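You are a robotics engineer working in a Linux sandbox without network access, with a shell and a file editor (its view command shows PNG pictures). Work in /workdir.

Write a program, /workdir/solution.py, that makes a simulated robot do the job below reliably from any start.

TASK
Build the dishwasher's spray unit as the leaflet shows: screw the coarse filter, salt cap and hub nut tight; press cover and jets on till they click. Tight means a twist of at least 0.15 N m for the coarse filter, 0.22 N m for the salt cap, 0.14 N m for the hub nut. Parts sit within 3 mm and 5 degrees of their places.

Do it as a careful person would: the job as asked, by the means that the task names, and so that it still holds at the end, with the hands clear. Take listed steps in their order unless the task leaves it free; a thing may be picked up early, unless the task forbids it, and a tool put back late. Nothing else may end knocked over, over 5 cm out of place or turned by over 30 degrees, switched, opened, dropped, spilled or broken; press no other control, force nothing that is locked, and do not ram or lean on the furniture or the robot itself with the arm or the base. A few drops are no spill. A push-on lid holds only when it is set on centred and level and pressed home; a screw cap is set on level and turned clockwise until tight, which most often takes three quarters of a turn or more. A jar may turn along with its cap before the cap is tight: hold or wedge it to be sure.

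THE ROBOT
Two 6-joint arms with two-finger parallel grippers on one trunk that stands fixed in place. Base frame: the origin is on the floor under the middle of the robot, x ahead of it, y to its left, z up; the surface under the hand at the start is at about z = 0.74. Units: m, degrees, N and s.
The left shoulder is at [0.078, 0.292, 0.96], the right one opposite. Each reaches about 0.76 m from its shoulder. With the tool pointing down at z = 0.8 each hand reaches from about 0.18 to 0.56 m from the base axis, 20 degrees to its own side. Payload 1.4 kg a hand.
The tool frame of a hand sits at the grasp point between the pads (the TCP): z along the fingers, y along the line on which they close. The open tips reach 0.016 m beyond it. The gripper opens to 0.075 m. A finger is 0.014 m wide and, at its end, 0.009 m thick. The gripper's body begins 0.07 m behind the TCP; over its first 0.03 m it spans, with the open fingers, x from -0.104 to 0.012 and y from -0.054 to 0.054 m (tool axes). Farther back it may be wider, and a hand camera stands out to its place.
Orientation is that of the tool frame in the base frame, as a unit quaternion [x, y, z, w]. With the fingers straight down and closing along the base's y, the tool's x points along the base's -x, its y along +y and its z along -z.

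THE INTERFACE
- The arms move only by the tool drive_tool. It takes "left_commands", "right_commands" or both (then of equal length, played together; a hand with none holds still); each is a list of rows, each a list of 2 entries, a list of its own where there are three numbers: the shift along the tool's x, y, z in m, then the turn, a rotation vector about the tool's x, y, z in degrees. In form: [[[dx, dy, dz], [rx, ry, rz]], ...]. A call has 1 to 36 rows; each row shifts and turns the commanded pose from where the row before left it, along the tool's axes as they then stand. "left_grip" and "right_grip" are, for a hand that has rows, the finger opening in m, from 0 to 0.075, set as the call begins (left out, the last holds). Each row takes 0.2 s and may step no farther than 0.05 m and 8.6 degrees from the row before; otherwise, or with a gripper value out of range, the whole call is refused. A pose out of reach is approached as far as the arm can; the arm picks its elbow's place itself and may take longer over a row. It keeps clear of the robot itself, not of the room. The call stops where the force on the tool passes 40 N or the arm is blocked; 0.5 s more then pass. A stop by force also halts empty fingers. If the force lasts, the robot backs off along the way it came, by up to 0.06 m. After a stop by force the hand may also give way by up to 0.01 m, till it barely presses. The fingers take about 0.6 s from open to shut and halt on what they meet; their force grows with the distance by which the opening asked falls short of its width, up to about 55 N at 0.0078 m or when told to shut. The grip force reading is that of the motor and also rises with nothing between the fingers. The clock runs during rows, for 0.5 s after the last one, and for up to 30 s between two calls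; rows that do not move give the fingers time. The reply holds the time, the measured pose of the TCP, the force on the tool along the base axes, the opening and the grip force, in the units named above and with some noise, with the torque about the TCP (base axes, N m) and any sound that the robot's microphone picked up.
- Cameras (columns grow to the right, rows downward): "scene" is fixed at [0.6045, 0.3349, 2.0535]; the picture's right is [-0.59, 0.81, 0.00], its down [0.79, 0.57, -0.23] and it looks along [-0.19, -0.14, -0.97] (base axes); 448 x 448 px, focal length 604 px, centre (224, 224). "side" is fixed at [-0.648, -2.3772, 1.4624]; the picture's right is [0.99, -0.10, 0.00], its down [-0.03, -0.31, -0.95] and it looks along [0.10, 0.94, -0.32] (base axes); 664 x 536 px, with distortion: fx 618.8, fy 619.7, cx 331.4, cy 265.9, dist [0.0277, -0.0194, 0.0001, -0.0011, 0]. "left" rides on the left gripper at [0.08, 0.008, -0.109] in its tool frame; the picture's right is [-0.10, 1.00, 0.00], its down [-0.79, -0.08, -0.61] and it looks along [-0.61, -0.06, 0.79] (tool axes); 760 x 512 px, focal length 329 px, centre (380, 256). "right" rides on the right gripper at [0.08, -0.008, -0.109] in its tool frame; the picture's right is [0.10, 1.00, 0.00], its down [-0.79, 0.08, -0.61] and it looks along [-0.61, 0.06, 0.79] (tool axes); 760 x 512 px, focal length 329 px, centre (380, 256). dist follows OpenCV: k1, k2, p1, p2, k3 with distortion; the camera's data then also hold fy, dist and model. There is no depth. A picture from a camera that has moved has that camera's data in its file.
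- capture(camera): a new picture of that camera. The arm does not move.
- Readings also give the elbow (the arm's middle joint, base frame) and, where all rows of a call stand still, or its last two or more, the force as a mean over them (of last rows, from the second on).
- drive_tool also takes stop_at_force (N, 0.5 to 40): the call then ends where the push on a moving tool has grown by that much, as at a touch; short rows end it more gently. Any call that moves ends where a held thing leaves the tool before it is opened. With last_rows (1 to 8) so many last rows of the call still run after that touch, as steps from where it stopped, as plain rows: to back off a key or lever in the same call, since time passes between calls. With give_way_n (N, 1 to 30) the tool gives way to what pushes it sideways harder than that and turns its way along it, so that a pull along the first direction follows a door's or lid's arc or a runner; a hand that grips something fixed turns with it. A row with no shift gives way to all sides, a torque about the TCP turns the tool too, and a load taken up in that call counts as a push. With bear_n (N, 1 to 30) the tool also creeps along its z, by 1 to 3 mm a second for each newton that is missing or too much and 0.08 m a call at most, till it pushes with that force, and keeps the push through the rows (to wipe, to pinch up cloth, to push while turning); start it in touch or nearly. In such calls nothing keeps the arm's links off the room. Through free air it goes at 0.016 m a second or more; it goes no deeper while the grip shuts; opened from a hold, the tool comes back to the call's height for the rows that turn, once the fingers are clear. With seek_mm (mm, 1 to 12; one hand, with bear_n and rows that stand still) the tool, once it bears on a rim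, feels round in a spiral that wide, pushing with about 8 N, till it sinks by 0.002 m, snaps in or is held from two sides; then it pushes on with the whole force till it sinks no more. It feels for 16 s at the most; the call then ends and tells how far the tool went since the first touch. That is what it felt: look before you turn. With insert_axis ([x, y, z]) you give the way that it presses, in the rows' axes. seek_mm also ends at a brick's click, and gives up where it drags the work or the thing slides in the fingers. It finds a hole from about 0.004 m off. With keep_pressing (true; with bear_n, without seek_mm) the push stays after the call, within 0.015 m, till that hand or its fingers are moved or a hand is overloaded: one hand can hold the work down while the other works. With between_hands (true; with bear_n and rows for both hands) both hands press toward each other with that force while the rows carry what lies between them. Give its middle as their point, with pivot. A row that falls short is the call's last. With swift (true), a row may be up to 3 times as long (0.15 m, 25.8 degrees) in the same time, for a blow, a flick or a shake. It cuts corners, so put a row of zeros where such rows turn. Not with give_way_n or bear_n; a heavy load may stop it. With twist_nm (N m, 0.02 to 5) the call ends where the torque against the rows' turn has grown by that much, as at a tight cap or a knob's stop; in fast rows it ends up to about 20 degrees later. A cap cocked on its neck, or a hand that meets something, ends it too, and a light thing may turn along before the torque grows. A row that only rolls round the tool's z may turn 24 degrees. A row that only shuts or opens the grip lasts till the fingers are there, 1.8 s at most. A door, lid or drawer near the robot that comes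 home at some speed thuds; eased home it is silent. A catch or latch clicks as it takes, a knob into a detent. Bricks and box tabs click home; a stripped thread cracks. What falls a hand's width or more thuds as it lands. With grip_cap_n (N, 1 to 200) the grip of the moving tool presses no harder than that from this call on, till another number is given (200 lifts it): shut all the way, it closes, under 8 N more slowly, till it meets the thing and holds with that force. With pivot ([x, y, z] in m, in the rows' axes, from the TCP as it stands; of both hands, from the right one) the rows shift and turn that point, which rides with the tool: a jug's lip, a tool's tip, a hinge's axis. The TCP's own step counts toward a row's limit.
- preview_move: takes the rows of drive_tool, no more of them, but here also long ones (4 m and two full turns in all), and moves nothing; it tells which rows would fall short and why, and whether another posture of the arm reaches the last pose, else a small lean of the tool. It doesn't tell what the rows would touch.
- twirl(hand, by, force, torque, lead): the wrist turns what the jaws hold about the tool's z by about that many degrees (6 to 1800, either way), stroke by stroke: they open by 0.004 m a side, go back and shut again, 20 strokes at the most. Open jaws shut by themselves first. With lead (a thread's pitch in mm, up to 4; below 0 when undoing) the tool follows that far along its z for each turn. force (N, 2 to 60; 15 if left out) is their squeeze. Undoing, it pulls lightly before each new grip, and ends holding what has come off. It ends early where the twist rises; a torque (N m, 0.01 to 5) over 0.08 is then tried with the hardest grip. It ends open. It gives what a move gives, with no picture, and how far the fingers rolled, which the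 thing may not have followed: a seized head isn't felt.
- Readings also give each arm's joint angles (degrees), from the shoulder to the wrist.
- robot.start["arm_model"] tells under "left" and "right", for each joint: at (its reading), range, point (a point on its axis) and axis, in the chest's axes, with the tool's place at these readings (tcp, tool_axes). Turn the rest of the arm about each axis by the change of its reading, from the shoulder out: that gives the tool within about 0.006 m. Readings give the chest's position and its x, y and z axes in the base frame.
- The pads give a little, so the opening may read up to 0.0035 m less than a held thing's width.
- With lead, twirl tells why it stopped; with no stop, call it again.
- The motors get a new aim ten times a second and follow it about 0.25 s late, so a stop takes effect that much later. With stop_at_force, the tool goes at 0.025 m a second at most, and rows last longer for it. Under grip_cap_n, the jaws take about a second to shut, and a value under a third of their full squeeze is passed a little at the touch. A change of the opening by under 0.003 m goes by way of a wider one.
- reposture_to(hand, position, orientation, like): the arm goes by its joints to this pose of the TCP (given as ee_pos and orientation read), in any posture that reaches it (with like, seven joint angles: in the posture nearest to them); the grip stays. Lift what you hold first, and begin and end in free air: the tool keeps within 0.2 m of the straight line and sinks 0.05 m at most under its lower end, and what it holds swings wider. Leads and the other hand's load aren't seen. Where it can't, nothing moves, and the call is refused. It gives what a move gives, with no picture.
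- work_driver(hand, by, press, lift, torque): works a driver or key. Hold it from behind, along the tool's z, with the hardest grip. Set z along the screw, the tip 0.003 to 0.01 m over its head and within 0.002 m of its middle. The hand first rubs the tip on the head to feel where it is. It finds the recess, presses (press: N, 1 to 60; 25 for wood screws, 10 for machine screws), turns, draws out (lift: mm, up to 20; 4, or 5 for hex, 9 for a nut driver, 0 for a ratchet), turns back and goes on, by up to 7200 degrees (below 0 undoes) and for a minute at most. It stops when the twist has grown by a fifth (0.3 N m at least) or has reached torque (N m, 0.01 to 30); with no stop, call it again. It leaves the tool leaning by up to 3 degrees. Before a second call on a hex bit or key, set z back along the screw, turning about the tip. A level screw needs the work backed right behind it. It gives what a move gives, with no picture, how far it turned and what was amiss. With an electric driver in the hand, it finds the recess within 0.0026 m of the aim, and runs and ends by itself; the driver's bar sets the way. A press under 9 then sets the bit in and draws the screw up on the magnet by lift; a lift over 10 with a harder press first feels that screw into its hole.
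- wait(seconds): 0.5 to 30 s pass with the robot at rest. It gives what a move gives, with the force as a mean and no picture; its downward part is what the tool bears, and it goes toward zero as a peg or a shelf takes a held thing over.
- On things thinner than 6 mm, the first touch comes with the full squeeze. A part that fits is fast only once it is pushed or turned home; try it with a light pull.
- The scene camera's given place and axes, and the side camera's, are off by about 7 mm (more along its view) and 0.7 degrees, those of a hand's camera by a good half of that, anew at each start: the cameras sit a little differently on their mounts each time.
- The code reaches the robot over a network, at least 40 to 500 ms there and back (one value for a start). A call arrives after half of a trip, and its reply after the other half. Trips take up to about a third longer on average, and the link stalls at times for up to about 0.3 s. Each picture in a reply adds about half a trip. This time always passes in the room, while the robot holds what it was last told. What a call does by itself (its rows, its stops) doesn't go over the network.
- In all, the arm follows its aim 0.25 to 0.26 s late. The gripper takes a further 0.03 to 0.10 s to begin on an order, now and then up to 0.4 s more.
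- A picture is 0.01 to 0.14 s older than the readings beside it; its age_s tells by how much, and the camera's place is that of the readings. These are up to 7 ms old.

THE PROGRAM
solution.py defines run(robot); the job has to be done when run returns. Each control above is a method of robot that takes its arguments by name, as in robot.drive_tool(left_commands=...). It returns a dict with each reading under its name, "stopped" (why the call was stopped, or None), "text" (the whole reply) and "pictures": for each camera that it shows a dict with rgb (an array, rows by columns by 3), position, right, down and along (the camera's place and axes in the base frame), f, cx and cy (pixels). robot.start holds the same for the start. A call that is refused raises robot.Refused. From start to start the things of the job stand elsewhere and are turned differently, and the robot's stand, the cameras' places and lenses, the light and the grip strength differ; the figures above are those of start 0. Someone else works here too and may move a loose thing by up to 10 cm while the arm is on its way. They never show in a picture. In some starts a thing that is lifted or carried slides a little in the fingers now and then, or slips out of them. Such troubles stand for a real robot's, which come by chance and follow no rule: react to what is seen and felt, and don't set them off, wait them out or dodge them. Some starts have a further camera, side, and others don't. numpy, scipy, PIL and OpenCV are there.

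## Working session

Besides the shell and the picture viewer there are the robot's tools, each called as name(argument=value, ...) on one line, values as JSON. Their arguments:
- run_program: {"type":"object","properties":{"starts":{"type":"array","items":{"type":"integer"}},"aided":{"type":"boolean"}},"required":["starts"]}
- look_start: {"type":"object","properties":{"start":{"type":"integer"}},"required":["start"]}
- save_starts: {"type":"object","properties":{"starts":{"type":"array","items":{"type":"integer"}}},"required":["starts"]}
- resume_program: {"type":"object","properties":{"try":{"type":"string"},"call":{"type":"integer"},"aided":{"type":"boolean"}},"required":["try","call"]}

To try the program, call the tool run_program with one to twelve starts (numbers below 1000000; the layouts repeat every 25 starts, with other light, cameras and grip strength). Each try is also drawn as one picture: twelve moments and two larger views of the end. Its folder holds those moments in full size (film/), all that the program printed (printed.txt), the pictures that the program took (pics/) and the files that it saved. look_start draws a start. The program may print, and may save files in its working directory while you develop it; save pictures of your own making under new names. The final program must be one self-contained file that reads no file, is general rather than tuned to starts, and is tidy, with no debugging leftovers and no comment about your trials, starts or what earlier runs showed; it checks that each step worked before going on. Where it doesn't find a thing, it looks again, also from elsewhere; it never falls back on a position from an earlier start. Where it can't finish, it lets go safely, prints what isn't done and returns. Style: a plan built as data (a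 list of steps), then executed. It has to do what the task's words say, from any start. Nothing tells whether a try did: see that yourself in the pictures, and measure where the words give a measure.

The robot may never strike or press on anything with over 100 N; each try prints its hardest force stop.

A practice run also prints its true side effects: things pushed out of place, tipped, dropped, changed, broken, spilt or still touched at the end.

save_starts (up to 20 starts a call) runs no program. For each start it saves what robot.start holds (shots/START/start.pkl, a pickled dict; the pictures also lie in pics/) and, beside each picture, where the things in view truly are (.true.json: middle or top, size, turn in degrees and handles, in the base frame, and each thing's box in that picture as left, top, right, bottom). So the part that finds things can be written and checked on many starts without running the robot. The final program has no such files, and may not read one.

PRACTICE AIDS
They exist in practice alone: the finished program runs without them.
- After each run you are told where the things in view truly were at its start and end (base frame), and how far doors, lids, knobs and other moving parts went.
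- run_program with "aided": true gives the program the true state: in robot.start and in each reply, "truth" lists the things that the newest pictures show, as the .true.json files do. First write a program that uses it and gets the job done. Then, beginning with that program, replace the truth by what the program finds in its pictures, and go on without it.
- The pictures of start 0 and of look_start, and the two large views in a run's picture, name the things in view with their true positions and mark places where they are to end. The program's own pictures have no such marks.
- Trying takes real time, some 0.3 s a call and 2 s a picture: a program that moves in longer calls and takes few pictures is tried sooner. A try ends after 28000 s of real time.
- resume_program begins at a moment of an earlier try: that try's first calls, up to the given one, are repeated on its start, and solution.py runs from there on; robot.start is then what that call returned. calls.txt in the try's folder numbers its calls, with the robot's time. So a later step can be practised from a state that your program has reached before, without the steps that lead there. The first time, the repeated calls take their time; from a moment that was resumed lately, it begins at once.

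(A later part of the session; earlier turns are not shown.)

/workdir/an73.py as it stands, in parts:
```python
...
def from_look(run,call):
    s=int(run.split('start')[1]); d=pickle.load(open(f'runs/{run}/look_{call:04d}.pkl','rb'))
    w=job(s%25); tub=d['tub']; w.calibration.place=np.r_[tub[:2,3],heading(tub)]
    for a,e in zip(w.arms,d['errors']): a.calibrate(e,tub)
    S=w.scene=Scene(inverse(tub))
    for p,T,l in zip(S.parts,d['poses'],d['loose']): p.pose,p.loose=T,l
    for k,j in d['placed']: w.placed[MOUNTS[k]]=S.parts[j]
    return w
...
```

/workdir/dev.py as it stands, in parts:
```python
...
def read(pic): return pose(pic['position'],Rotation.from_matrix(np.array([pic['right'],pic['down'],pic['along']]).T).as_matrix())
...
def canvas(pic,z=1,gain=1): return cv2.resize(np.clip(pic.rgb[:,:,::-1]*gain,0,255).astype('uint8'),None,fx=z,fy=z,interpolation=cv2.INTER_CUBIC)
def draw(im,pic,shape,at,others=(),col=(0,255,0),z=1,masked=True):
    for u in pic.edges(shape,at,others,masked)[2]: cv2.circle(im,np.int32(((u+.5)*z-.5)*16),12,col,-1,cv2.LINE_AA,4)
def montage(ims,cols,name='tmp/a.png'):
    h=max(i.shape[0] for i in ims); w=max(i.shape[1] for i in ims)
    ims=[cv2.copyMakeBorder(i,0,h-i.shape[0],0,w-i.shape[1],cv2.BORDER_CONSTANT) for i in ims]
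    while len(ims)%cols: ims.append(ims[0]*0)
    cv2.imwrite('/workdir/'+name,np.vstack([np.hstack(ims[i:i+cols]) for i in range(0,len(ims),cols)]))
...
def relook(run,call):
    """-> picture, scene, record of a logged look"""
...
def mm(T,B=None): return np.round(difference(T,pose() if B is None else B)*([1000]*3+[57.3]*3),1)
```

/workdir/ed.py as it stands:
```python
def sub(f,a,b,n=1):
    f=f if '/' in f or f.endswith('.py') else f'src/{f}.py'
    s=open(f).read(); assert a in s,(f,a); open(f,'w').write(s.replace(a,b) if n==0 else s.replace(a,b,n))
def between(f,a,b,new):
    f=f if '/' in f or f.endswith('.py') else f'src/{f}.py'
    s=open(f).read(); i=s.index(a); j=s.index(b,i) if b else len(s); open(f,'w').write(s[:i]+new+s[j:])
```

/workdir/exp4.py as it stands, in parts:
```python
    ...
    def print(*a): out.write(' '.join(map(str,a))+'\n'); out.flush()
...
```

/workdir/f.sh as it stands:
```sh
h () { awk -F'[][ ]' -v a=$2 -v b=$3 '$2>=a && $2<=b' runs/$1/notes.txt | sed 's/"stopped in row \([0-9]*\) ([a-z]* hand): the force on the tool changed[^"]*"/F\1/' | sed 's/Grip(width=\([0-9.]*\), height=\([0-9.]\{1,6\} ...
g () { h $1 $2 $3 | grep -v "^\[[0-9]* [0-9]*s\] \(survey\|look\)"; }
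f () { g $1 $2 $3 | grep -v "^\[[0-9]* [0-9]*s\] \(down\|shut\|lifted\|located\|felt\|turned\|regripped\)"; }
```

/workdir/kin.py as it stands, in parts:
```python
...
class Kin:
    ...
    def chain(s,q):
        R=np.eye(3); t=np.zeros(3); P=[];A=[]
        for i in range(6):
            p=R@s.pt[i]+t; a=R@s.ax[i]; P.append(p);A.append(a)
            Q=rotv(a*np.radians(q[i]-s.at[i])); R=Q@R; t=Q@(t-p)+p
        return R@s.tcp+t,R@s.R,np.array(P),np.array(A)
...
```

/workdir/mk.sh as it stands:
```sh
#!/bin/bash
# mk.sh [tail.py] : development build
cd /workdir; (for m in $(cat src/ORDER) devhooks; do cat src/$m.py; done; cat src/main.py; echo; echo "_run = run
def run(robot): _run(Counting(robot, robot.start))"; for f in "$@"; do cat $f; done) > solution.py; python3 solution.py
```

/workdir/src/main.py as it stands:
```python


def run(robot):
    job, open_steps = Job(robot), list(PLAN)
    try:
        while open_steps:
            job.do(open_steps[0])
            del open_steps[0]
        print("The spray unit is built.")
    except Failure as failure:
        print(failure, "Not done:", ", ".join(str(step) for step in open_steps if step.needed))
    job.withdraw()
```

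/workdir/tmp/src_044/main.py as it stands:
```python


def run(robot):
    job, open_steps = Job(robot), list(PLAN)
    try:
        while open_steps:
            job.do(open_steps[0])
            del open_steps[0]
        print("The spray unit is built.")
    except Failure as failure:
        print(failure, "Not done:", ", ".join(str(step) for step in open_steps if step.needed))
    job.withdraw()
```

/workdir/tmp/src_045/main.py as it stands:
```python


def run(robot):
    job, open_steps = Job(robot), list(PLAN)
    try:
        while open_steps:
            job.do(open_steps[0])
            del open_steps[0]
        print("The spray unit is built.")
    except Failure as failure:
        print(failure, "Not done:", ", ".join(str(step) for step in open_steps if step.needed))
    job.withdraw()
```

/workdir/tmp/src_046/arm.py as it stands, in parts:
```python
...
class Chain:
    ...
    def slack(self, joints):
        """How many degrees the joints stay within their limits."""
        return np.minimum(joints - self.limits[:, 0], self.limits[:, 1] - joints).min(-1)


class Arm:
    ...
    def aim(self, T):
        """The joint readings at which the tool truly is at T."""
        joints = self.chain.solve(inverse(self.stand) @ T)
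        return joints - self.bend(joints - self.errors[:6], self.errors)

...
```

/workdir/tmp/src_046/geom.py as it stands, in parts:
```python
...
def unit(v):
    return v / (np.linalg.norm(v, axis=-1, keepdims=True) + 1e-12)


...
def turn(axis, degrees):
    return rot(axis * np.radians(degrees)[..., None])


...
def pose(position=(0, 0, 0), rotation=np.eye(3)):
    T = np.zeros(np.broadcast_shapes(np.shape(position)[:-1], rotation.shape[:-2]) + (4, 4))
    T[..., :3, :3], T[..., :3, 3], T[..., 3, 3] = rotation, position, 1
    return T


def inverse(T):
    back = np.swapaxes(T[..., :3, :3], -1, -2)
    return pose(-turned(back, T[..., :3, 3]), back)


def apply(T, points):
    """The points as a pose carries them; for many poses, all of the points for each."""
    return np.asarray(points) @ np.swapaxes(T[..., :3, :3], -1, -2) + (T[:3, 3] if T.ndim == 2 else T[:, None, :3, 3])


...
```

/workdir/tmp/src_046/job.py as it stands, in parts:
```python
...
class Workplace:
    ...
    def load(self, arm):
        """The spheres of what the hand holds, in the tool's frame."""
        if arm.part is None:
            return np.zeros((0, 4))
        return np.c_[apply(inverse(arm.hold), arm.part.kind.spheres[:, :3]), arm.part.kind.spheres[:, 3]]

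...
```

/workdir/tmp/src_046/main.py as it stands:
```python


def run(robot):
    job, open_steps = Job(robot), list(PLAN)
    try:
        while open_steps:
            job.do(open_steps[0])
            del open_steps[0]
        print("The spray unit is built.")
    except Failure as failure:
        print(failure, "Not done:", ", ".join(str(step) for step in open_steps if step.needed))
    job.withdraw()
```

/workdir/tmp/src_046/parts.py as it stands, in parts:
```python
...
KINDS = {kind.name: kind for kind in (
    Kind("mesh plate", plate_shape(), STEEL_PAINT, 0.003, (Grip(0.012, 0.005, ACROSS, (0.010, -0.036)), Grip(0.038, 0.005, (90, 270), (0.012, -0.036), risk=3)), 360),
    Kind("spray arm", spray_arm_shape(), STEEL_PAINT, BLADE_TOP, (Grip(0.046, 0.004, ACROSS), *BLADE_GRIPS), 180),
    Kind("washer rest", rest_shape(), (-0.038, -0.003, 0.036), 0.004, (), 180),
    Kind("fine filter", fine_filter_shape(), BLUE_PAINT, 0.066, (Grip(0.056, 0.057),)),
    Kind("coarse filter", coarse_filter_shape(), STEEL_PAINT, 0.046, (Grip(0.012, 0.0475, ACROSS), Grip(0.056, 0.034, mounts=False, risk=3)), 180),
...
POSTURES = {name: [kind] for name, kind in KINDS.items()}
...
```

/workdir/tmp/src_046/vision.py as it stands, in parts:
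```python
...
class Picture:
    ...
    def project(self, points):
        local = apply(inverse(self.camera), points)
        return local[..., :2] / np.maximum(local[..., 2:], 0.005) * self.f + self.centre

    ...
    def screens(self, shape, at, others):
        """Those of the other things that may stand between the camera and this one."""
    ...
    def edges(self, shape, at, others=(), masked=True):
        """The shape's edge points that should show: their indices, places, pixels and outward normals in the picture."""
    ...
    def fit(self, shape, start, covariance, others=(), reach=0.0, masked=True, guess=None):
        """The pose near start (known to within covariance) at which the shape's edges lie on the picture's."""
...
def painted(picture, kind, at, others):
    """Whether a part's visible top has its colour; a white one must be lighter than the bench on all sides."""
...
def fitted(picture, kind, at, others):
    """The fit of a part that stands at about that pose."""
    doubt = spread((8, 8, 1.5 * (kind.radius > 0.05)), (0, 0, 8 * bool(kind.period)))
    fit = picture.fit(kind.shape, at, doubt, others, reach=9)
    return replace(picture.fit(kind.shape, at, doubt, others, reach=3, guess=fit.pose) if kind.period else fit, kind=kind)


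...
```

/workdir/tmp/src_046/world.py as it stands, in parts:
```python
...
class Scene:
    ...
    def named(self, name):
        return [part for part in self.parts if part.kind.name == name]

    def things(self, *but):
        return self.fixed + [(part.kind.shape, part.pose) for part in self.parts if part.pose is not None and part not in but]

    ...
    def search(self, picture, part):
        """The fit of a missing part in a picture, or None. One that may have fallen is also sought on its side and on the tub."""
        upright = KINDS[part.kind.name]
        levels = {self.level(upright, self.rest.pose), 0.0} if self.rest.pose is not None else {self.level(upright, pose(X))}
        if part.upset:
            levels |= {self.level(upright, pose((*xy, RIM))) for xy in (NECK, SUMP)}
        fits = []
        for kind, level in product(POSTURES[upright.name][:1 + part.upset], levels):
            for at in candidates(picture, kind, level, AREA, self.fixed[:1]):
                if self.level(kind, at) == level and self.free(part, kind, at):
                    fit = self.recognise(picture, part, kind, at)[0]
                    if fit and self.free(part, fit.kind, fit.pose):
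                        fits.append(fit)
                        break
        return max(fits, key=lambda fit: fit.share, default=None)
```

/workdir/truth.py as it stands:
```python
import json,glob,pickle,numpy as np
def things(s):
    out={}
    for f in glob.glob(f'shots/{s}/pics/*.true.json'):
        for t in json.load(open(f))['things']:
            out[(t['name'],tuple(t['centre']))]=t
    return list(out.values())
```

```bash
cd /workdir && . ./f.sh; h 046_start312 40 110; sed -n 78,90p runs/046_start312/calls.txt | cut -c1-260; echo; grep "=====" runs/046_start313/notes.txt | cut -c1-260
```

```text
[40 92s] look right tub 1.00 30 [-0.5  0.6 -0.4  0.2 -0.  -0. ]
[40 92s] in hand 1.00 34 / 1.00 35 [-1.9 -0.1  0.6 -0.  -0.8  0. ] [-3.  -0.1  2.   0.4 -2.5 -0. ]
[42 97s] aside [F7] [ 0.5 -0.1 -0.8 -0.1 -0.4  0. ]
[45 101s] ===== drain valve 4.6 left w0.018 h0.014 (0, 0) r0 tilt 0 0 [-109.5 -160.1    0.     0.     0.   -54. ] [-36.  40.  44.]
[52 119s] look left tub 0.99 72 [ 2.4  0.3  0.3  0.  -0.4  0.1]
[52 119s] located drain valve [-1.1 -2.6 -0.   0.   0.   0. ]
[65 135s] down [ 0.7  0.5 -0.3 -0.   0.   0. ]
[66 136s] shut 0.0165 33.8 [ 0.6  0.5 -0.6 -0.   0.   0. ]
[67 138s] lifted 0.0165 [0. 0. 0.] []
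[71 153s] look left tub 0.95 163 [-0.2  0.4 -0.2 -0.1  0.  -0.1]
[71 153s] in hand 1.00 38 / 1.00 38 [ 0.6  0.  -0.1  0.   0.2  0. ] [ 0.7  0.  -0.1 -0.   0.8 -0. ]
[71 153s] base 0.95 163 [-0.   0.3 -0.2 -0.1 -0.  -0.1]
[82 165s] presented [ 0.2 -1.  18.4 -0.1 -0.1  0.1]
[83 167s] felt 0.001 [ 0.7  0.3  2.5 -0.1 -0.3  0.3] [-1.1, 1.2, 3.2]
[84 169s] STOP stopped in row 7 (left hand): the force on the tool passed its limit at 40 N (the readings are from after the stop); the commanded pose is now the measured one
[84 169s] lowered 8 ['stops so far: 1, the hardest at 40 N', 'stopped in row 7 (left hand): the force on the tool passed its limit at 40 N (the readings are from after the sto
[85 172s] lowered 12 ['stops so far: 1, the hardest at 40 N', F9] [-0.6 -0.5  2.9 -0.9  0.6  0.1] [0.7, 0.1, 1.4]
[90 177s] look left tub 0.90 163 [-0.4  0.  -0.   0.  -0.  -0.2]
[90 177s] base 0.91 164 [-0.2  0.  -0.   0.  -0.  -0.2]
[90 177s] mounted 1.00 31 [-0.4 -0.2  0.6  0.   0.   0. ]
[90 177s] ===== pump cover 18.5 right w0.032 h0.006 (0.003, 0) r0 tilt 39 0 [210.6 -94.8   0.   -0.   -0.   24. ] [-103. -180.    0.]
[94 190s] look right tub 0.76 32 [-0.1  0.1  0.3 -0.1 -0.2 -0.1]
[94 190s] located pump cover [-0.1  0.2 -0.   0.   0.   0. ]
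[107 208s] down [-0.3  0.1 -1.1  0.1 -0.2  0. ]
[108 209s] shut 0.0307 34.1 [ 0.4 -0.9  0.1  0.1 -0.4 -0.1]
[109 211s] lifted 0.0307 [0. 0. 0.] ['stops so far: 1, the hardest at 40 N']
78 161.4 s drive_tool
79 162.4 s drive_tool
80 163.4 s drive_tool
81 164.3 s drive_tool
82 165.3 s drive_tool
83 167.1 s drive_tool
84 169.1 s drive_tool
85 171.6 s drive_tool
86 172.8 s drive_tool
87 174.3 s drive_tool
88 175.9 s drive_tool
89 177.2 s wait
90 177.4 s capture

[37 86s] ===== drain valve 4.7 left Grip(width=0.018, height=0.014, yaws=(), xy=(0, 0), mounts=True, risk=0, roll=0, spare=0.007) tilt 0 0 [ 149.8 -142.1    0.    -0.    -0.   -90. ] [-36.  40.  44.]
[77 145s] ===== pump cover 4.2 left Grip(width=0.032, height=0.006, yaws=(), xy=(0, 0), mounts=True, risk=0, roll=0, spare=0.007) tilt 0 0 [   4.2 -344.3    0.    -0.    -0.    48. ] [-36.  40.  58.]
[100 176s] ===== pump cover 4.3 left Grip(width=0.032, height=0.006, yaws=(), xy=(0, 0), mounts=True, risk=0, roll=0, spare=0.007) tilt 0 0 [   3.2 -342.8    0.     0.    -0.  -180. ] [-36.  40.  58.]
[105 195s] ===== pump cover 21.0 right Grip(width=0.032, height=0.007082247559909238, yaws=(), xy=(0, 0), mounts=True, risk=10.5, roll=15, spare=0.007) tilt 7 0 [   4.9 -416.5    0.    -0.     0.    93.4] [  17. -340.    0.]
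[133 248s] ===== pump cover 5.3 left Grip(width=0.032, height=0.006, yaws=(), xy=(0, 0), mounts=True, risk=0, roll=0, spare=0.007) tilt 10 0 [  15.7 -341.     0.     0.     0.   -84.2] [-36.  40.  58.]
[169 302s] ===== mesh plate 10.9 left Grip(width=0.012, height=0.005, yaws=(0, 180), xy=(0.01, -0.036), mounts=True, risk=0, roll=0, spare=0.007) tilt 0 0 [ 32.5 275.1   0.   -0.   -0.   34.9] [111. 260.   0.]
[189 344s] ===== mesh plate 5.3 left Grip(width=0.012, height=0.005, yaws=(0, 180), xy=(0.01, -0.036), mounts=True, risk=0, roll=0, spare=0.007) tilt 0 0 [113.3 261.3   0.    0.    0.   83.7] [ 0. 50. 78.]
[234 418s] ===== white jet 13.2 left Grip(width=0.016, height=0.003, yaws=(), xy=(0, 0), mounts=True, risk=0, roll=0, spare=0.007) tilt 21 0 [  15.5 -122.     0.     0.    -0.   -72. ] [-11. 220.   0.]
[259 464s] ===== fine filter 3.0 left Grip(width=0.056, height=0.057, yaws=(), xy=(0, 0), mounts=True, risk=0, roll=0, spare=0.007) tilt 0 0 [ -45.8 -253.5    0.    -0.     0.   -66. ] [ 0. 95. 23.]
[289 510s] ===== coarse filter 4.2 left Grip(width=0.012, height=0.0475, yaws=(0, 180), xy=(0, 0), mounts=True, risk=0, roll=0, spare=0.007) tilt 0 195 [216.8 -82.9   0.   -0.    0.   76.8] [ 0. 95. 48.]
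[344 600s] ===== salt seal 2.7 left Grip(width=0.052, height=0.0005, yaws=(), xy=(0, 0), mounts=True, risk=0, roll=0, spare=0.007) tilt 0 0 [  95.9 -205.2   14.    -0.     0.   -90. ] [  0. -78.  78.]
[355 617s] ===== salt seal 2.7 left Grip(width=0.052, height=0.0005, yaws=(), xy=(0, 0), mounts=True, risk=0, roll=0, spare=0.007) tilt 0 0 [  92.6 -206.6   14.    -0.     0.  -114. ] [  0. -78.  78.]
[390 663s] ===== salt cap 8.4 right Grip(width=0.052, height=0.005, yaws=(), xy=(0, 0), mounts=True, risk=0, roll=0, spare=0.007) tilt 0 70 [ 223.4 -237.7    0.     0.     0.   -84. ] [  0. -78.  83.]
[500 849s] ===== bearing washer 3.1 left Grip(width=0.034, height=0.0005, yaws=(), xy=(0, 0), mounts=True, risk=0, roll=0, spare=0.007) tilt 0 0 [ 105.3 -279.1   14.     0.    -0.    60. ] [  0.   0. 101.]
[526 898s] ===== spray arm 2.5 left Grip(width=0.046, height=0.004, yaws=(0, 180), xy=(0, 0), mounts=True, risk=0, roll=0, spare=0.007) tilt 0 0 [220.3 132.7   0.    0.   -0.   88. ] [  0.   0. 107.]
[566 952s] ===== hub nut 5.7 right Grip(width=0.033, height=0.004, yaws=(), xy=(0, 0), mounts=True, risk=0, roll=0, spare=0.007) tilt 0 0 [ 144.1 -343.2    0.     0.    -0.    18. ] [ -63. -260.    0.]
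[589 990s] ===== hub nut 3.0 left Grip(width=0.033, height=0.004, yaws=(), xy=(0, 0), mounts=True, risk=0, roll=0, spare=0.007) tilt 0 195 [ -61.9 -261.1    0.     0.     0.   -71.9] [  0.   0. 123.]
[712 1282s] ===== orange jet 2.4 left Grip(width=0.016, height=0.004, yaws=(), xy=(0, 0), mounts=True, risk=0, roll=0, spare=0.007) tilt 0 0 [124.6  43.5   0.    0.    0.  -30. ] [ -0. 130. 120.]
[772 1357s] ===== orange jet 7.0 left Grip(width=0.016, height=0.004, yaws=(), xy=(0, 0), mounts=True, risk=0, roll=0, spare=0.007) tilt 7 0 [102.3 -18.3   0.   -0.   -0.   24. ] [ -51. -220.    0.]
[801 1405s] ===== orange jet 2.8 right Grip(width=0.016, height=0.004, yaws=(), xy=(0, 0), mounts=True, risk=0, roll=0, spare=0.007) tilt 0 0 [ -51.1 -220.     0.     0.     0.   -48.2] [  -0. -130.  120.]
[850 1482s] ===== white jet 3.2 right Grip(width=0.016, height=0.003, yaws=(), xy=(0, 0), mounts=True, risk=0, roll=0, spare=0.007) tilt 0 0 [ -74.7 -342.2    0.     0.    -0.    72. ] [ -1. -72. 120.]
[893 1553s] ===== white jet 2.7 left Grip(width=0.016, height=0.003, yaws=(), xy=(0, 0), mounts=True, risk=0, roll=0, spare=0.007) tilt 0 0 [-13.  218.8   0.    0.    0.   18.3] [  2.  72. 120.]
```

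```bash
cd /workdir && cat dev.py | head -80; cat an73.py; grep "^\[84 " runs/046_start312/notes.txt | cut -c 150-700
```

```text
import os; os.environ['OMP_NUM_THREADS']=os.environ['OPENBLAS_NUM_THREADS']='1'
import pickle,sys,glob,time
for _m in open('/workdir/src/ORDER').read().split(): exec(compile(open(f'/workdir/src/{_m}.py').read(),f'src/{_m}.py','exec'))
np.set_printoptions(precision=2,suppress=True,linewidth=200)
def read(pic): return pose(pic['position'],Rotation.from_matrix(np.array([pic['right'],pic['down'],pic['along']]).T).as_matrix())
def MOUNT(h):
    s=1 if h=='left' else -1
    return pose((.08,s*.00786,-.109),Rotation.from_matrix([[-s*.0974,-.787,-.6092],[.99525,-s*.0772,-s*.0594],[0,-.6121,.7908]]).as_matrix())
def canvas(pic,z=1,gain=1): return cv2.resize(np.clip(pic.rgb[:,:,::-1]*gain,0,255).astype('uint8'),None,fx=z,fy=z,interpolation=cv2.INTER_CUBIC)
def draw(im,pic,shape,at,others=(),col=(0,255,0),z=1,masked=True):
    for u in pic.edges(shape,at,others,masked)[2]: cv2.circle(im,np.int32(((u+.5)*z-.5)*16),12,col,-1,cv2.LINE_AA,4)
def montage(ims,cols,name='tmp/a.png'):
    h=max(i.shape[0] for i in ims); w=max(i.shape[1] for i in ims)
    ims=[cv2.copyMakeBorder(i,0,h-i.shape[0],0,w-i.shape[1],cv2.BORDER_CONSTANT) for i in ims]
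    while len(ims)%cols: ims.append(ims[0]*0)
    cv2.imwrite('/workdir/'+name,np.vstack([np.hstack(ims[i:i+cols]) for i in range(0,len(ims),cols)]))
from truth import things as _things
def layout(s):
    """true poses: tub, list of (name, pose)"""
    T={}
    for k in (s%25,s%25+25):
        for t in _things(k): T[t['name'],tuple(t['centre'])]=t
    T=list(T.values()); T=[t for i,t in enumerate(T) if not any(u['name']==t['name'] and np.linalg.norm(np.subtract(u['centre'],t['centre']))<.005 for u in T[:i])]
    P=lambda t:pose((*t['centre'][:2],t['foot_top_z'][0]),turn(Z,float(t['yaw'])))
    c=[t for t in T if t['name']=='crumb catcher']
    tub=P(c[0])@pose((-.41,.05,0),turn(Z,90.)) if c else None
    return tub,[(t['name'],P(t)) for t in T]
cv2.setNumThreads(1)
_sums={}
def relook(run,call):
    """-> picture, scene, record of a logged look"""
    d=pickle.load(open(f'/workdir/runs/{run}/look_{call:04d}.pkl','rb'))
    if run not in _sums: _sums[run]={int(cv2.imread(f).sum()):f for f in glob.glob(f'/workdir/runs/{run}/pics/*t.png')}
    d['shot']['rgb']=cv2.imread(_sums[run][d['sum']])[:,:,::-1]
    S=Scene(inverse(d['tub']))
    for p,T,l in zip(S.parts,d['poses'],d['loose']): p.pose,p.loose=T,l
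    d['tool']=d['camera']@inverse(d['mount'])
    return Picture(d['shot'],d['camera'],d['mount'],d['width']),S,d
def looks(run): return sorted(int(f[-8:-4]) for f in glob.glob(f'/workdir/runs/{run}/look_*.pkl'))
def mm(T,B=None): return np.round(difference(T,pose() if B is None else B)*([1000]*3+[57.3]*3),1)
from wp import *
def from_look(run,call):
    s=int(run.split('start')[1]); d=pickle.load(open(f'runs/{run}/look_{call:04d}.pkl','rb'))
    w=job(s%25); tub=d['tub']; w.calibration.place=np.r_[tub[:2,3],heading(tub)]
    for a,e in zip(w.arms,d['errors']): a.calibrate(e,tub)
    S=w.scene=Scene(inverse(tub))
    for p,T,l in zip(S.parts,d['poses'],d['loose']): p.pose,p.loose=T,l
    for k,j in d['placed']: w.placed[MOUNTS[k]]=S.parts[j]
    return w
if __name__=='__main__':
    w=from_look(sys.argv[1],int(sys.argv[2])); cup=w.scene.named(CUP)[0]
    print('trunk',mm(w.scene.fixed[3][1]), 'true', mm(inverse(layout(int(sys.argv[1].split('start')[1]))[0])))
    for p in w.scene.parts:
        if p.loose: print(p.kind.name, p.pose is not None and mm(p.pose)[:3])
        if p.loose and p.pose is not None and p.kind.radius<.02:
            step=[t for t in MOUNTS if t.part==p.kind.name][-1]
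            e=ease_of(w.arms,p,w.scene.things(p)); print('  ease',e,ease_of(w.arms,p,w.around(step,p)))
            if e>12:
                things=w.scene.things(p,cup); t=time.time()
                R_=rakings(w.arms,cup,p,things,w.around(step,p)); print('  rakes',len(R_),'%.0fs'%(time.time()-t))
                for c in R_[:2]: print('   ',c.arm.hand,c.cost,[(mm(T)[[0,1,5]]).round().astype(int).tolist() for T in c.target[3:]])
e is now the measured one
ngs are from after the stop); the commanded pose is now the mea'] [-0.2 -0.8  3.  -0.6  0.3  0.1] [0.9, -0.5, 0.2]
```

```bash
cd /workdir && cat > tmp/x.py <<'EOF'
from dev import *
run='046_start305'
ims=[]
for c in 762,770,775,794,801,807,818:
    pic,S,d=relook(run,c)
    at=pose((0.178,-0.099,0)); k=KINDS['white jet']
    u=pic.project(apply(at,0.007*Z)).astype(int)
    z=5
    im=canvas(pic,z); im0=im.copy()
    part=[p for p in S.named('white jet') if p.loose][0]
    print(c,d['hand'],u,'known',part.pose is not None and mm(part.pose))
    others=pic.screens(k.shape,at,S.things(part))
    whole=len(pic.edges(k.shape,at,masked=False)[0]); shown=len(pic.edges(k.shape,at,others)[0])/whole
    f=fitted(pic,k,part.pose if part.pose is not None else at,others)
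    print('  shown %.2f steep %.2f'%(shown,unit(pic.camera[:3,3]-at[:3,3])[2]),'fit %.2f %d/%d'%(f.share,f.count,whole),mm(f.pose),painted(pic,k,f.pose,others))
    draw(im,pic,k.shape,f.pose,others,z=z)
    r=32
    ims.append(np.vstack([i[(u[1]-r)*z:(u[1]+r)*z,(u[0]-r)*z:(u[0]+r)*z] for i in (im0,im)]))
montage(ims,4)
EOF
python3 -c "exec(open('tmp/x.py').read())"
```

```text
762 left [373 175] known [  70.4 -338.8    0.     0.    -0.     0. ]
  shown 0.13 steep 0.98 fit 0.00 0/70 [  70.4 -338.8    0.     0.    -0.     0. ] False
770 right [405 140] known [  70.4 -338.8    0.     0.    -0.     0. ]
  shown 0.64 steep 0.74 fit 0.00 0/70 [  70.4 -338.8    0.     0.    -0.     0. ] False
775 right [382 153] known [  70.4 -338.8    0.     0.    -0.     0. ]
  shown 0.00 steep 0.43 fit 0.00 0/70 [  70.4 -338.8    0.     0.    -0.     0. ] False
794 left [375 174] known [ 178.3 -100.6    0.    -0.    -0.    90. ]
  shown 1.00 steep 0.99 fit 0.36 25/70 [184.8 -96.2  -0.   -0.   -0.   90. ] False
801 left [363 160] known [ 189.2 -102.2    0.     0.    -0.   -49.6]
  shown 1.00 steep 0.70 fit 0.50 35/70 [ 179.8 -100.2   -0.     0.    -0.   -49.6] True
807 right [378 143] known [ 178.  -103.4    0.     0.     0.   -88.5]
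  shown 1.00 steep 1.00 fit 1.00 70/70 [178.6 -98.1  -0.    0.   -0.  -88.5] True
818 right [385 142] known [178.6 -98.1  -0.    0.   -0.   31.5]
  shown 1.00 steep 0.73 fit 0.91 64/70 [177.9 -99.5  -0.    0.   -0.   31.5] True
```

View /workdir/tmp/a.png

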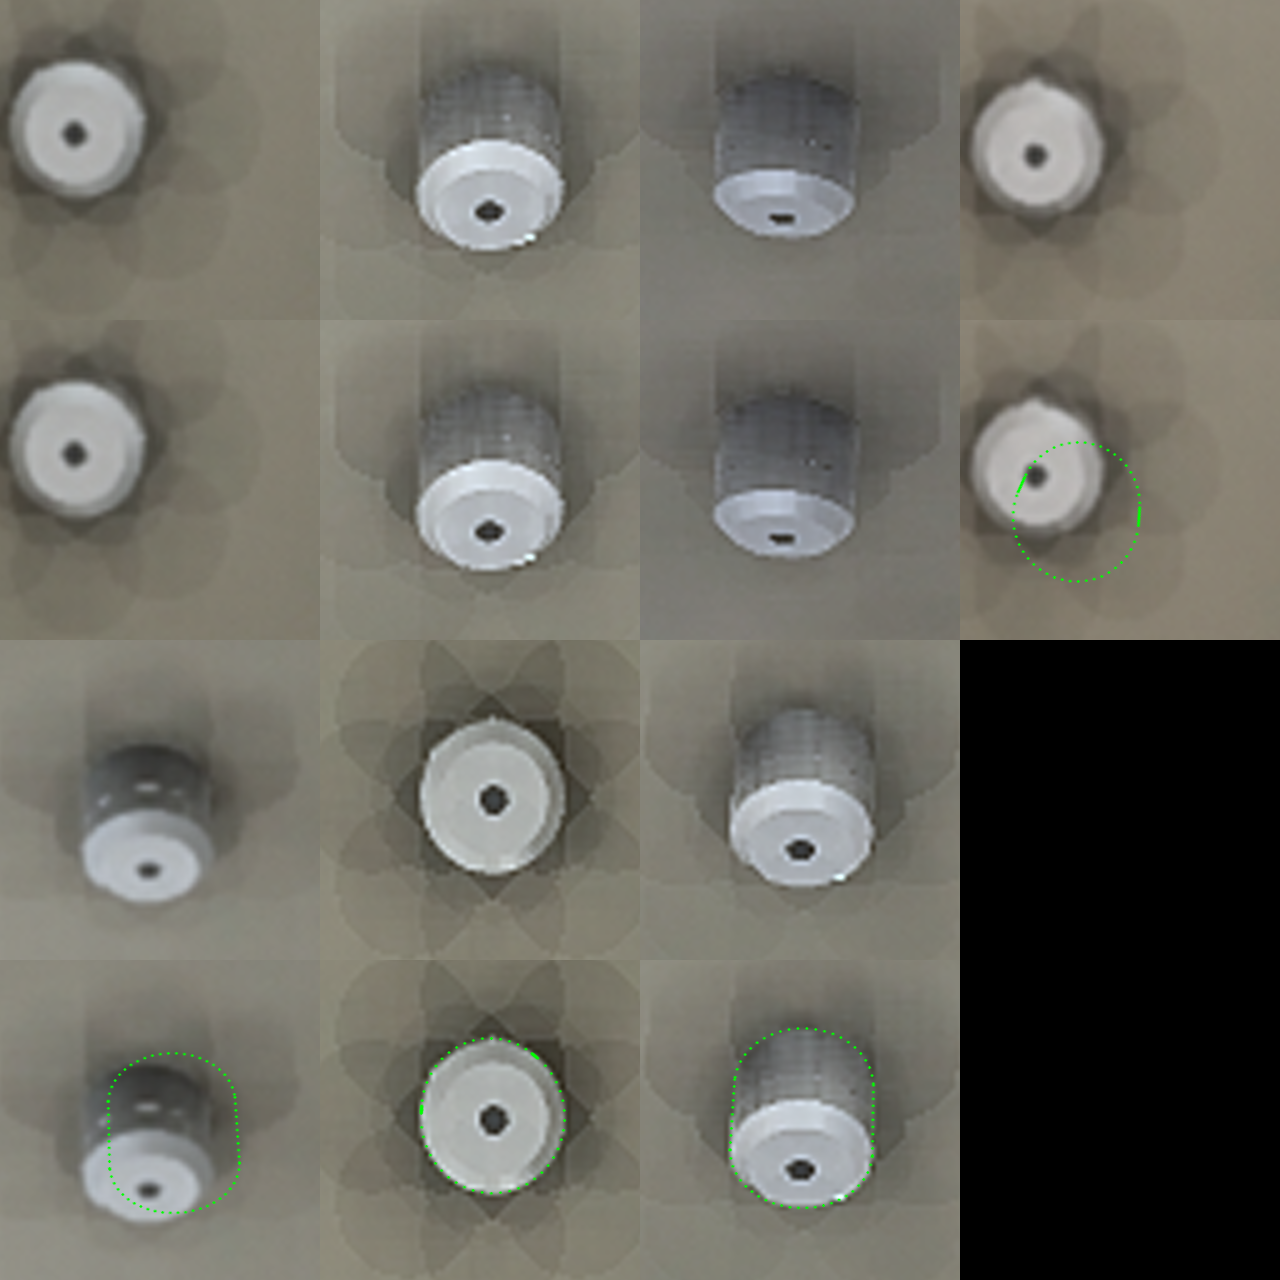

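```bash
cd /workdir && cat > tmp/x.py <<'EOF'
from dev import *
run='046_start305'
ims=[]
for c in 762,770,775,794,801,807,818:
    pic,S,d=relook(run,c)
    k=KINDS['white jet']
    part=[p for p in S.named('white jet') if p.loose][-1]
    for p in S.named('white jet'):
        if p.loose and p.pose is not None and p.pose[1,3]>-0.2: part=p
    print(c,d['hand'],'known',part.pose is not None and mm(part.pose))
    for upset in 0,1:
        part.pose,part.upset=None,bool(upset)
        f=S.search(pic,part)
        print('  upset',upset,f and (f.kind.tipped,round(f.share,2),f.count,mm(f.pose)))
    if f:
        others=pic.screens(k.shape,f.pose,S.things(part))
        for kind in POSTURES['white jet']:
            print('     ',kind.tipped,[round(fitted(pic,kind,f.pose@pose(rotation=turn(Z,a)),others).share,2) for a in (np.arange(-75.,90,25) if kind.period else [0.])])
    print('  errors',d['errors'][0][:6],d['errors'][1][:6])
EOF
python3 -c "exec(open('tmp/x.py').read())"; grep -c crack runs/04[56]_*/notes.txt | grep -v ":0"; for r in runs/046_*; do grep -B1 -h "look" $r/notes.txt | grep turned | tail -3 | cut -c1-130; done | head -40
```

```text
762 left known [ 178.3 -100.7    0.     0.    -0.    90. ]
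  upset 0 (0, np.float64(0.71), 50, array([ 188.2, -105.2,    0. ,    0. ,   -0. ,   -0. ]))
  upset 1 (0, np.float64(0.71), 50, array([ 188.2, -105.2,    0. ,    0. ,   -0. ,   -0. ]))
      0 [np.float64(0.71)]
      90 [np.float64(0.53), np.float64(0.67), np.float64(0.64), np.float64(0.6), np.float64(0.66), np.float64(0.66), np.float64(0.66)]
      180 [np.float64(0.71)]
  errors [-0.12  0.14 -0.1  -5.28 -1.72 -0.19] [ 0.37  0.08 -0.04  2.5   2.27  4.14]
770 right known [ 188.2 -105.2    0.    -0.    -0.    36. ]
  upset 0 (0, np.float64(0.93), 65, array([177.5, -99.1,  -0. ,  -0. ,  -0. ,   0. ]))
  upset 1 (90, np.float64(0.96), 67, array([ 176.7, -100. ,   -0. ,    0. ,    0. , -135.1]))
      0 [np.float64(0.91)]
      90 [np.float64(0.76), np.float64(0.7), np.float64(0.84), np.float64(0.96), np.float64(0.83), np.float64(0.67), np.float64(0.67)]
      180 [np.float64(0.91)]
  errors [-0.12  0.14 -0.1  -5.28 -1.72 -0.19] [ 0.37  0.08 -0.04  2.5   2.27  4.14]
775 right known [ 176.7 -100.     0.     0.     0.  -135. ]
  upset 0 None
  upset 1 None
  errors [-0.12  0.14 -0.1  -5.28 -1.72 -0.19] [ 0.37  0.08 -0.04  2.5   2.27  4.14]
794 left known [ 178.3 -100.6    0.    -0.    -0.    90. ]
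  upset 0 (0, np.float64(0.73), 51, array([ 189.2, -102.2,    0. ,    0. ,   -0. ,   -0. ]))
  upset 1 (0, np.float64(0.77), 54, array([ 189.3, -101.9,   -0. ,    0. ,   -0. ,   46.4]))
      0 [np.float64(0.74)]
      90 [np.float64(0.63), np.float64(0.63), np.float64(0.67), np.float64(0.61), np.float64(0.67), np.float64(0.56), np.float64(0.61)]
      180 [np.float64(0.74)]
  errors [-0.12  0.14 -0.1  -5.28 -1.72 -0.19] [ 0.37  0.08 -0.04  2.5   2.27  4.14]
801 left known [ 189.2 -102.2    0.     0.    -0.   -49.6]
  upset 0 (0, np.float64(0.81), 57, array([ 178. , -103.4,   -0. ,    0. ,   -0. ,   -0. ]))
  upset 1 (0, np.float64(0.84), 59, array([ 178. , -103.4,   -0. ,   -0. ,   -0. ,  121.5]))
      0 [np.float64(0.84)]
      90 [np.float64(0.57), np.float64(0.66), np.float64(0.83), np.float64(0.83), np.float64(0.87), np.float64(0.67), np.float64(0.66)]
      180 [np.float64(0.84)]
  errors [-0.12  0.14 -0.1  -5.28 -1.72 -0.19] [ 0.37  0.08 -0.04  2.5   2.27  4.14]
807 right known [ 178.  -103.4    0.     0.     0.   -88.5]
  upset 0 (0, np.float64(1.0), 70, array([178.6, -98.1,  -0. ,  -0. ,  -0. ,  -0. ]))
  upset 1 (0, np.float64(1.0), 70, array([178.6, -98.1,  -0. ,  -0. ,  -0. ,  -0. ]))
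      0 [np.float64(1.0)]
      90 [np.float64(0.66), np.float64(0.67), np.float64(0.73), np.float64(0.73), np.float64(0.6), np.float64(0.77), np.float64(0.67)]
      180 [np.float64(1.0)]
  errors [-0.12  0.14 -0.1  -5.28 -1.72 -0.19] [ 0.37  0.08 -0.04  2.5   2.27  4.14]
818 right known [178.6 -98.1  -0.    0.   -0.   31.5]
  upset 0 (0, np.float64(0.89), 62, array([177.9, -99.5,  -0. ,  -0. ,  -0. ,  -0. ]))
  upset 1 (0, np.float64(0.9), 63, array([ 177.9,  -99.5,   -0. ,    0. ,   -0. , -143.2]))
      0 [np.float64(0.9)]
      90 [np.float64(0.67), np.float64(0.64), np.float64(0.84), np.float64(0.86), np.float64(0.84), np.float64(0.63), np.float64(0.61)]
      180 [np.float64(0.9)]
  errors [-0.12  0.14 -0.1  -5.28 -1.72 -0.19] [ 0.37  0.08 -0.04  2.5   2.27  4.14]
[259 530s] turned 279 True [-0.  -0.8  1.9] [-1.1, -1.3, 0.2] [0.06, 0.01, 0.37] []
[369 766s] turned 731 True [ 3.8 -1.1  1. ] [0.3, -2.2, -0.4] [0.3, 0.09, 0.6] []
[584 1260s] turned 2003 True [-0.1 -1.   0.2] [-1.1, 0.7, 0.0] [-0.13, -0.01, 0.47] []
[246 461s] turned 282 True [ 1.2 -2.4  1. ] [-1.4, -0.5, 0.0] [0.08, -0.03, 0.62] []
[369 726s] turned 730 True [-1.4 -1.6 -1.4] [-1.0, 0.0, 0.2] [-0.18, -0.52, 0.44] []
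[595 1225s] turned 2003 True [-1.  -1.  -1.3] [-1.6, 1.0, 0.4] [-0.09, 0.02, 0.6] []
[302 642s] turned 280 True [ 0.3 -0.9  3.3] [0.3, 0.0, 1.2] [-0.03, -0.05, 0.57] []
[422 877s] turned 730 True [ 2.  -2.8 -1. ] [-2.2, -2.4, 0.3] [0.59, -0.3, 0.65] []
[667 1428s] turned 2000 True [ 0.7 -3.   0.5] [3.8, -2.4, 1.3] [0.04, -0.07, 0.58] []
[355 744s] turned 280 True [-0.4 -0.9  1.2] [-0.1, -3.0, -0.1] [0.21, -0.1, 0.69] []
[448 928s] turned 728 True [ 2.  -1.   0.7] [1.0, 1.4, 0.0] [-0.51, 0.27, 0.56] []
[663 1394s] turned 2002 True [ 0.2 -1.7  0.5] [-1.1, -0.5, -0.9] [0.1, -0.01, 0.54] []
[317 615s] turned 280 True [-0.4 -0.2  1.8] [-1.5, 1.0, 0.7] [-0.02, -0.04, 0.35] []
[457 865s] turned 730 True [ 1.5 -2.7  1. ] [-0.6, 0.0, -0.5] [-0.46, 0.21, 0.59] []
[710 1404s] turned 2014 True [ 0.6 -2.7 -0.8] [1.0, -0.7, 1.6] [0.23, -0.03, 0.8] []
[217 408s] turned 280 True [-0.9 -1.5  3.1] [-2.2, 0.4, 0.3] [0.05, -0.02, 0.47] []
[336 649s] turned 730 True [-1.2 -1.4  0.1] [4.8, -4.6, -0.3] [0.37, 0.3, 0.63] []
[576 1141s] turned 2003 True [-1.8 -1.3  0.5] [-2.1, 0.4, 0.7] [0.08, -0.05, 0.62] []
[281 491s] turned 280 True [-1.7 -0.4  2.7] [-1.3, 0.2, -0.7] [0.05, -0.1, 0.58] []
[403 726s] turned 730 True [-0.6 -1.4  0.6] [4.4, -4.9, 2.8] [0.42, 0.8, 0.57] []
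[645 1189s] turned 2002 True [-0.1 -0.8 -1. ] [-0.7, 0.0, -0.1] [0.03, 0.01, 0.5] []
[311 626s] turned 280 True [ 0.8 -2.4  1.7] [2.4, -0.8, 0.6] [0.04, 0.05, 0.68] []
[441 899s] turned 730 True [-0.4 -1.  -0. ] [2.1, -5.5, 0.1] [-0.01, -0.3, 0.7] []
[689 1461s] turned 2002 True [-0.2 -1.1  0.3] [0.7, -0.3, 0.8] [0.09, 0.02, 0.68] []
[339 595s] turned 280 True [-1.5 -0.9  1.8] [-1.0, -1.3, -0.9] [0.14, -0.02, 0.47] []
[495 844s] turned 731 True [ 1.4 -2.   2.2] [2.6, 3.5, 1.0] [-0.29, 0.11, 0.67] []
[704 1270s] turned 2000 True [-2.2 -1.3  1.4] [-1.9, 1.6, 0.3] [-0.26, -0.09, 0.33] []
[312 582s] turned 280 True [-1.  -0.3  2.2] [0.2, -1.1, 0.5] [0.1, -0.05, 0.54] []
[447 844s] turned 728 True [-1.  -2.9  4.4] [0.3, -1.0, 0.0] [-0.11, -0.38, 0.44] []
[663 1294s] turned 2002 True [-1.3 -1.  -1.9] [-3.3, 2.1, 0.1] [0.03, -0.04, 0.46] []
[263 477s] turned 280 True [-0.5 -3.7  2. ] [-2.0, -0.7, 0.3] [0.06, -0.04, 0.46] []
[379 700s] turned 729 True [ 3.5 -3.8 -1.1] [-4.6, -6.3, -3.2] [0.51, -0.15, 0.57] []
[596 1171s] turned 1999 True [-0.6 -2.1 -0.7] [-3.7, 2.6, 0.2] [-0.12, -0.01, 0.62] []
[266 501s] turned 280 True [ 0.6 -1.4  0.9] [0.8, -0.6, 0.1] [0.01, 0.02, 0.47] []
[372 687s] turned 730 True [ 3.8 -1.7  1.2] [0.5, -2.4, -0.1] [0.59, 0.02, 0.53] []
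[563 1114s] turned 2014 True [ 2.7 -0.4  0.9] [4.4, 6.1, 2.6] [0.04, 0.15, 0.62] []
```

```bash
cd /workdir && cat > tmp/e3.py <<'EOF'
from ed import *
sub('world','return max(fits, key=lambda fit: fit.share, default=None)','return max(fits, key=lambda fit: fit.share + 0.04 * (fit.kind.tipped % 180 == 0), default=None)')
EOF
python3 -c "exec(open('tmp/e3.py').read())"; cat > tmp/x.py <<'EOF'
from an73 import *
for c in 762,794,801,807:
    w=from_look('046_start305',c); d=pickle.load(open(f'runs/046_start305/look_{c:04d}.pkl','rb'))
    a=w.arms[d['hand']=='right']; tool=d['camera']@inverse(d['mount'])
    print(c,d['hand'],a.aim(tool),a.chain.slack(a.aim(tool)),mm(tool))
print(a.chain.limits)
EOF
python3 -c "exec(open('tmp/x.py').read())"; grep -h "look left tub" runs/046_start305/notes.txt | head -12
```

```text
762 left [ 18.62  71.48  31.2   78.79  78.31 108.73] 6.197199362854516 [ 176.3  -80.6   87.1  119.7 -120.3   13.8]
794 left [ 18.32  71.15  31.51  78.58  77.66 109.22] 6.5075814192300605 [ 177.7  -79.7   89.6  120.1 -119.2   14.5]
801 left [ 25.27  56.28  58.54  46.78  81.23 -21.91] 33.54468019835741 [166.  -74.8  84.9  65.3 141.9 -14.3]
807 right [ 25.13  68.03  36.82  66.4   74.35 111.02] 6.9805080828751755 [ 181.2 -124.2   89.2 -118.3 -121.   -15.3]
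[[-148.  173.]
 [ -88.  118.]
 [  25.  175.]
 [ -88.   88.]
 [   2.  178.]
 [-118.  118.]]
[2 1s] look left tub 0.98 320 [-48.6 161.7 -13.    3.5   4.3  -0. ]
[8 14s] look left tub 0.89 245 [-2.8 -1.   0.3  0.3 -0.1 -0.2]
[11 22s] look left tub 0.99 322 [ 2.1  0.6  0.6 -0.2 -0.1  0.1]
[14 28s] look left tub 0.99 314 [-0.2  0.4  0.3 -0.   0.2  0.2]
[32 87s] look left tub 0.89 8 [-0.   0.4  0.1 -0.  -0.1  0.2]
[35 94s] look left tub 0.00 0 [0. 0. 0. 0. 0. 0.]
[38 101s] look left tub 0.00 0 [0. 0. 0. 0. 0. 0.]
[41 108s] look left tub 0.94 225 [ 1.4 -1.7  1.  -0.3 -0.  -0. ]
[44 117s] look left tub 0.97 62 [ 0.1  0.6  0.1  0.1 -0.5 -0.1]
[55 144s] look left tub 0.98 194 [-0.3  0.2 -0.  -0.3  0.1 -0.1]
[70 176s] look left tub 0.90 196 [ 0.7  1.   0.  -0.1 -0.1  0.1]
[74 188s] look left tub 0.75 112 [-0.5 -1.4 -0.1 -0.  -0.3 -0.1]
```

```bash
cd /workdir && ./mk.sh && cp -r src tmp/src_047
```

```text
(no output)
```

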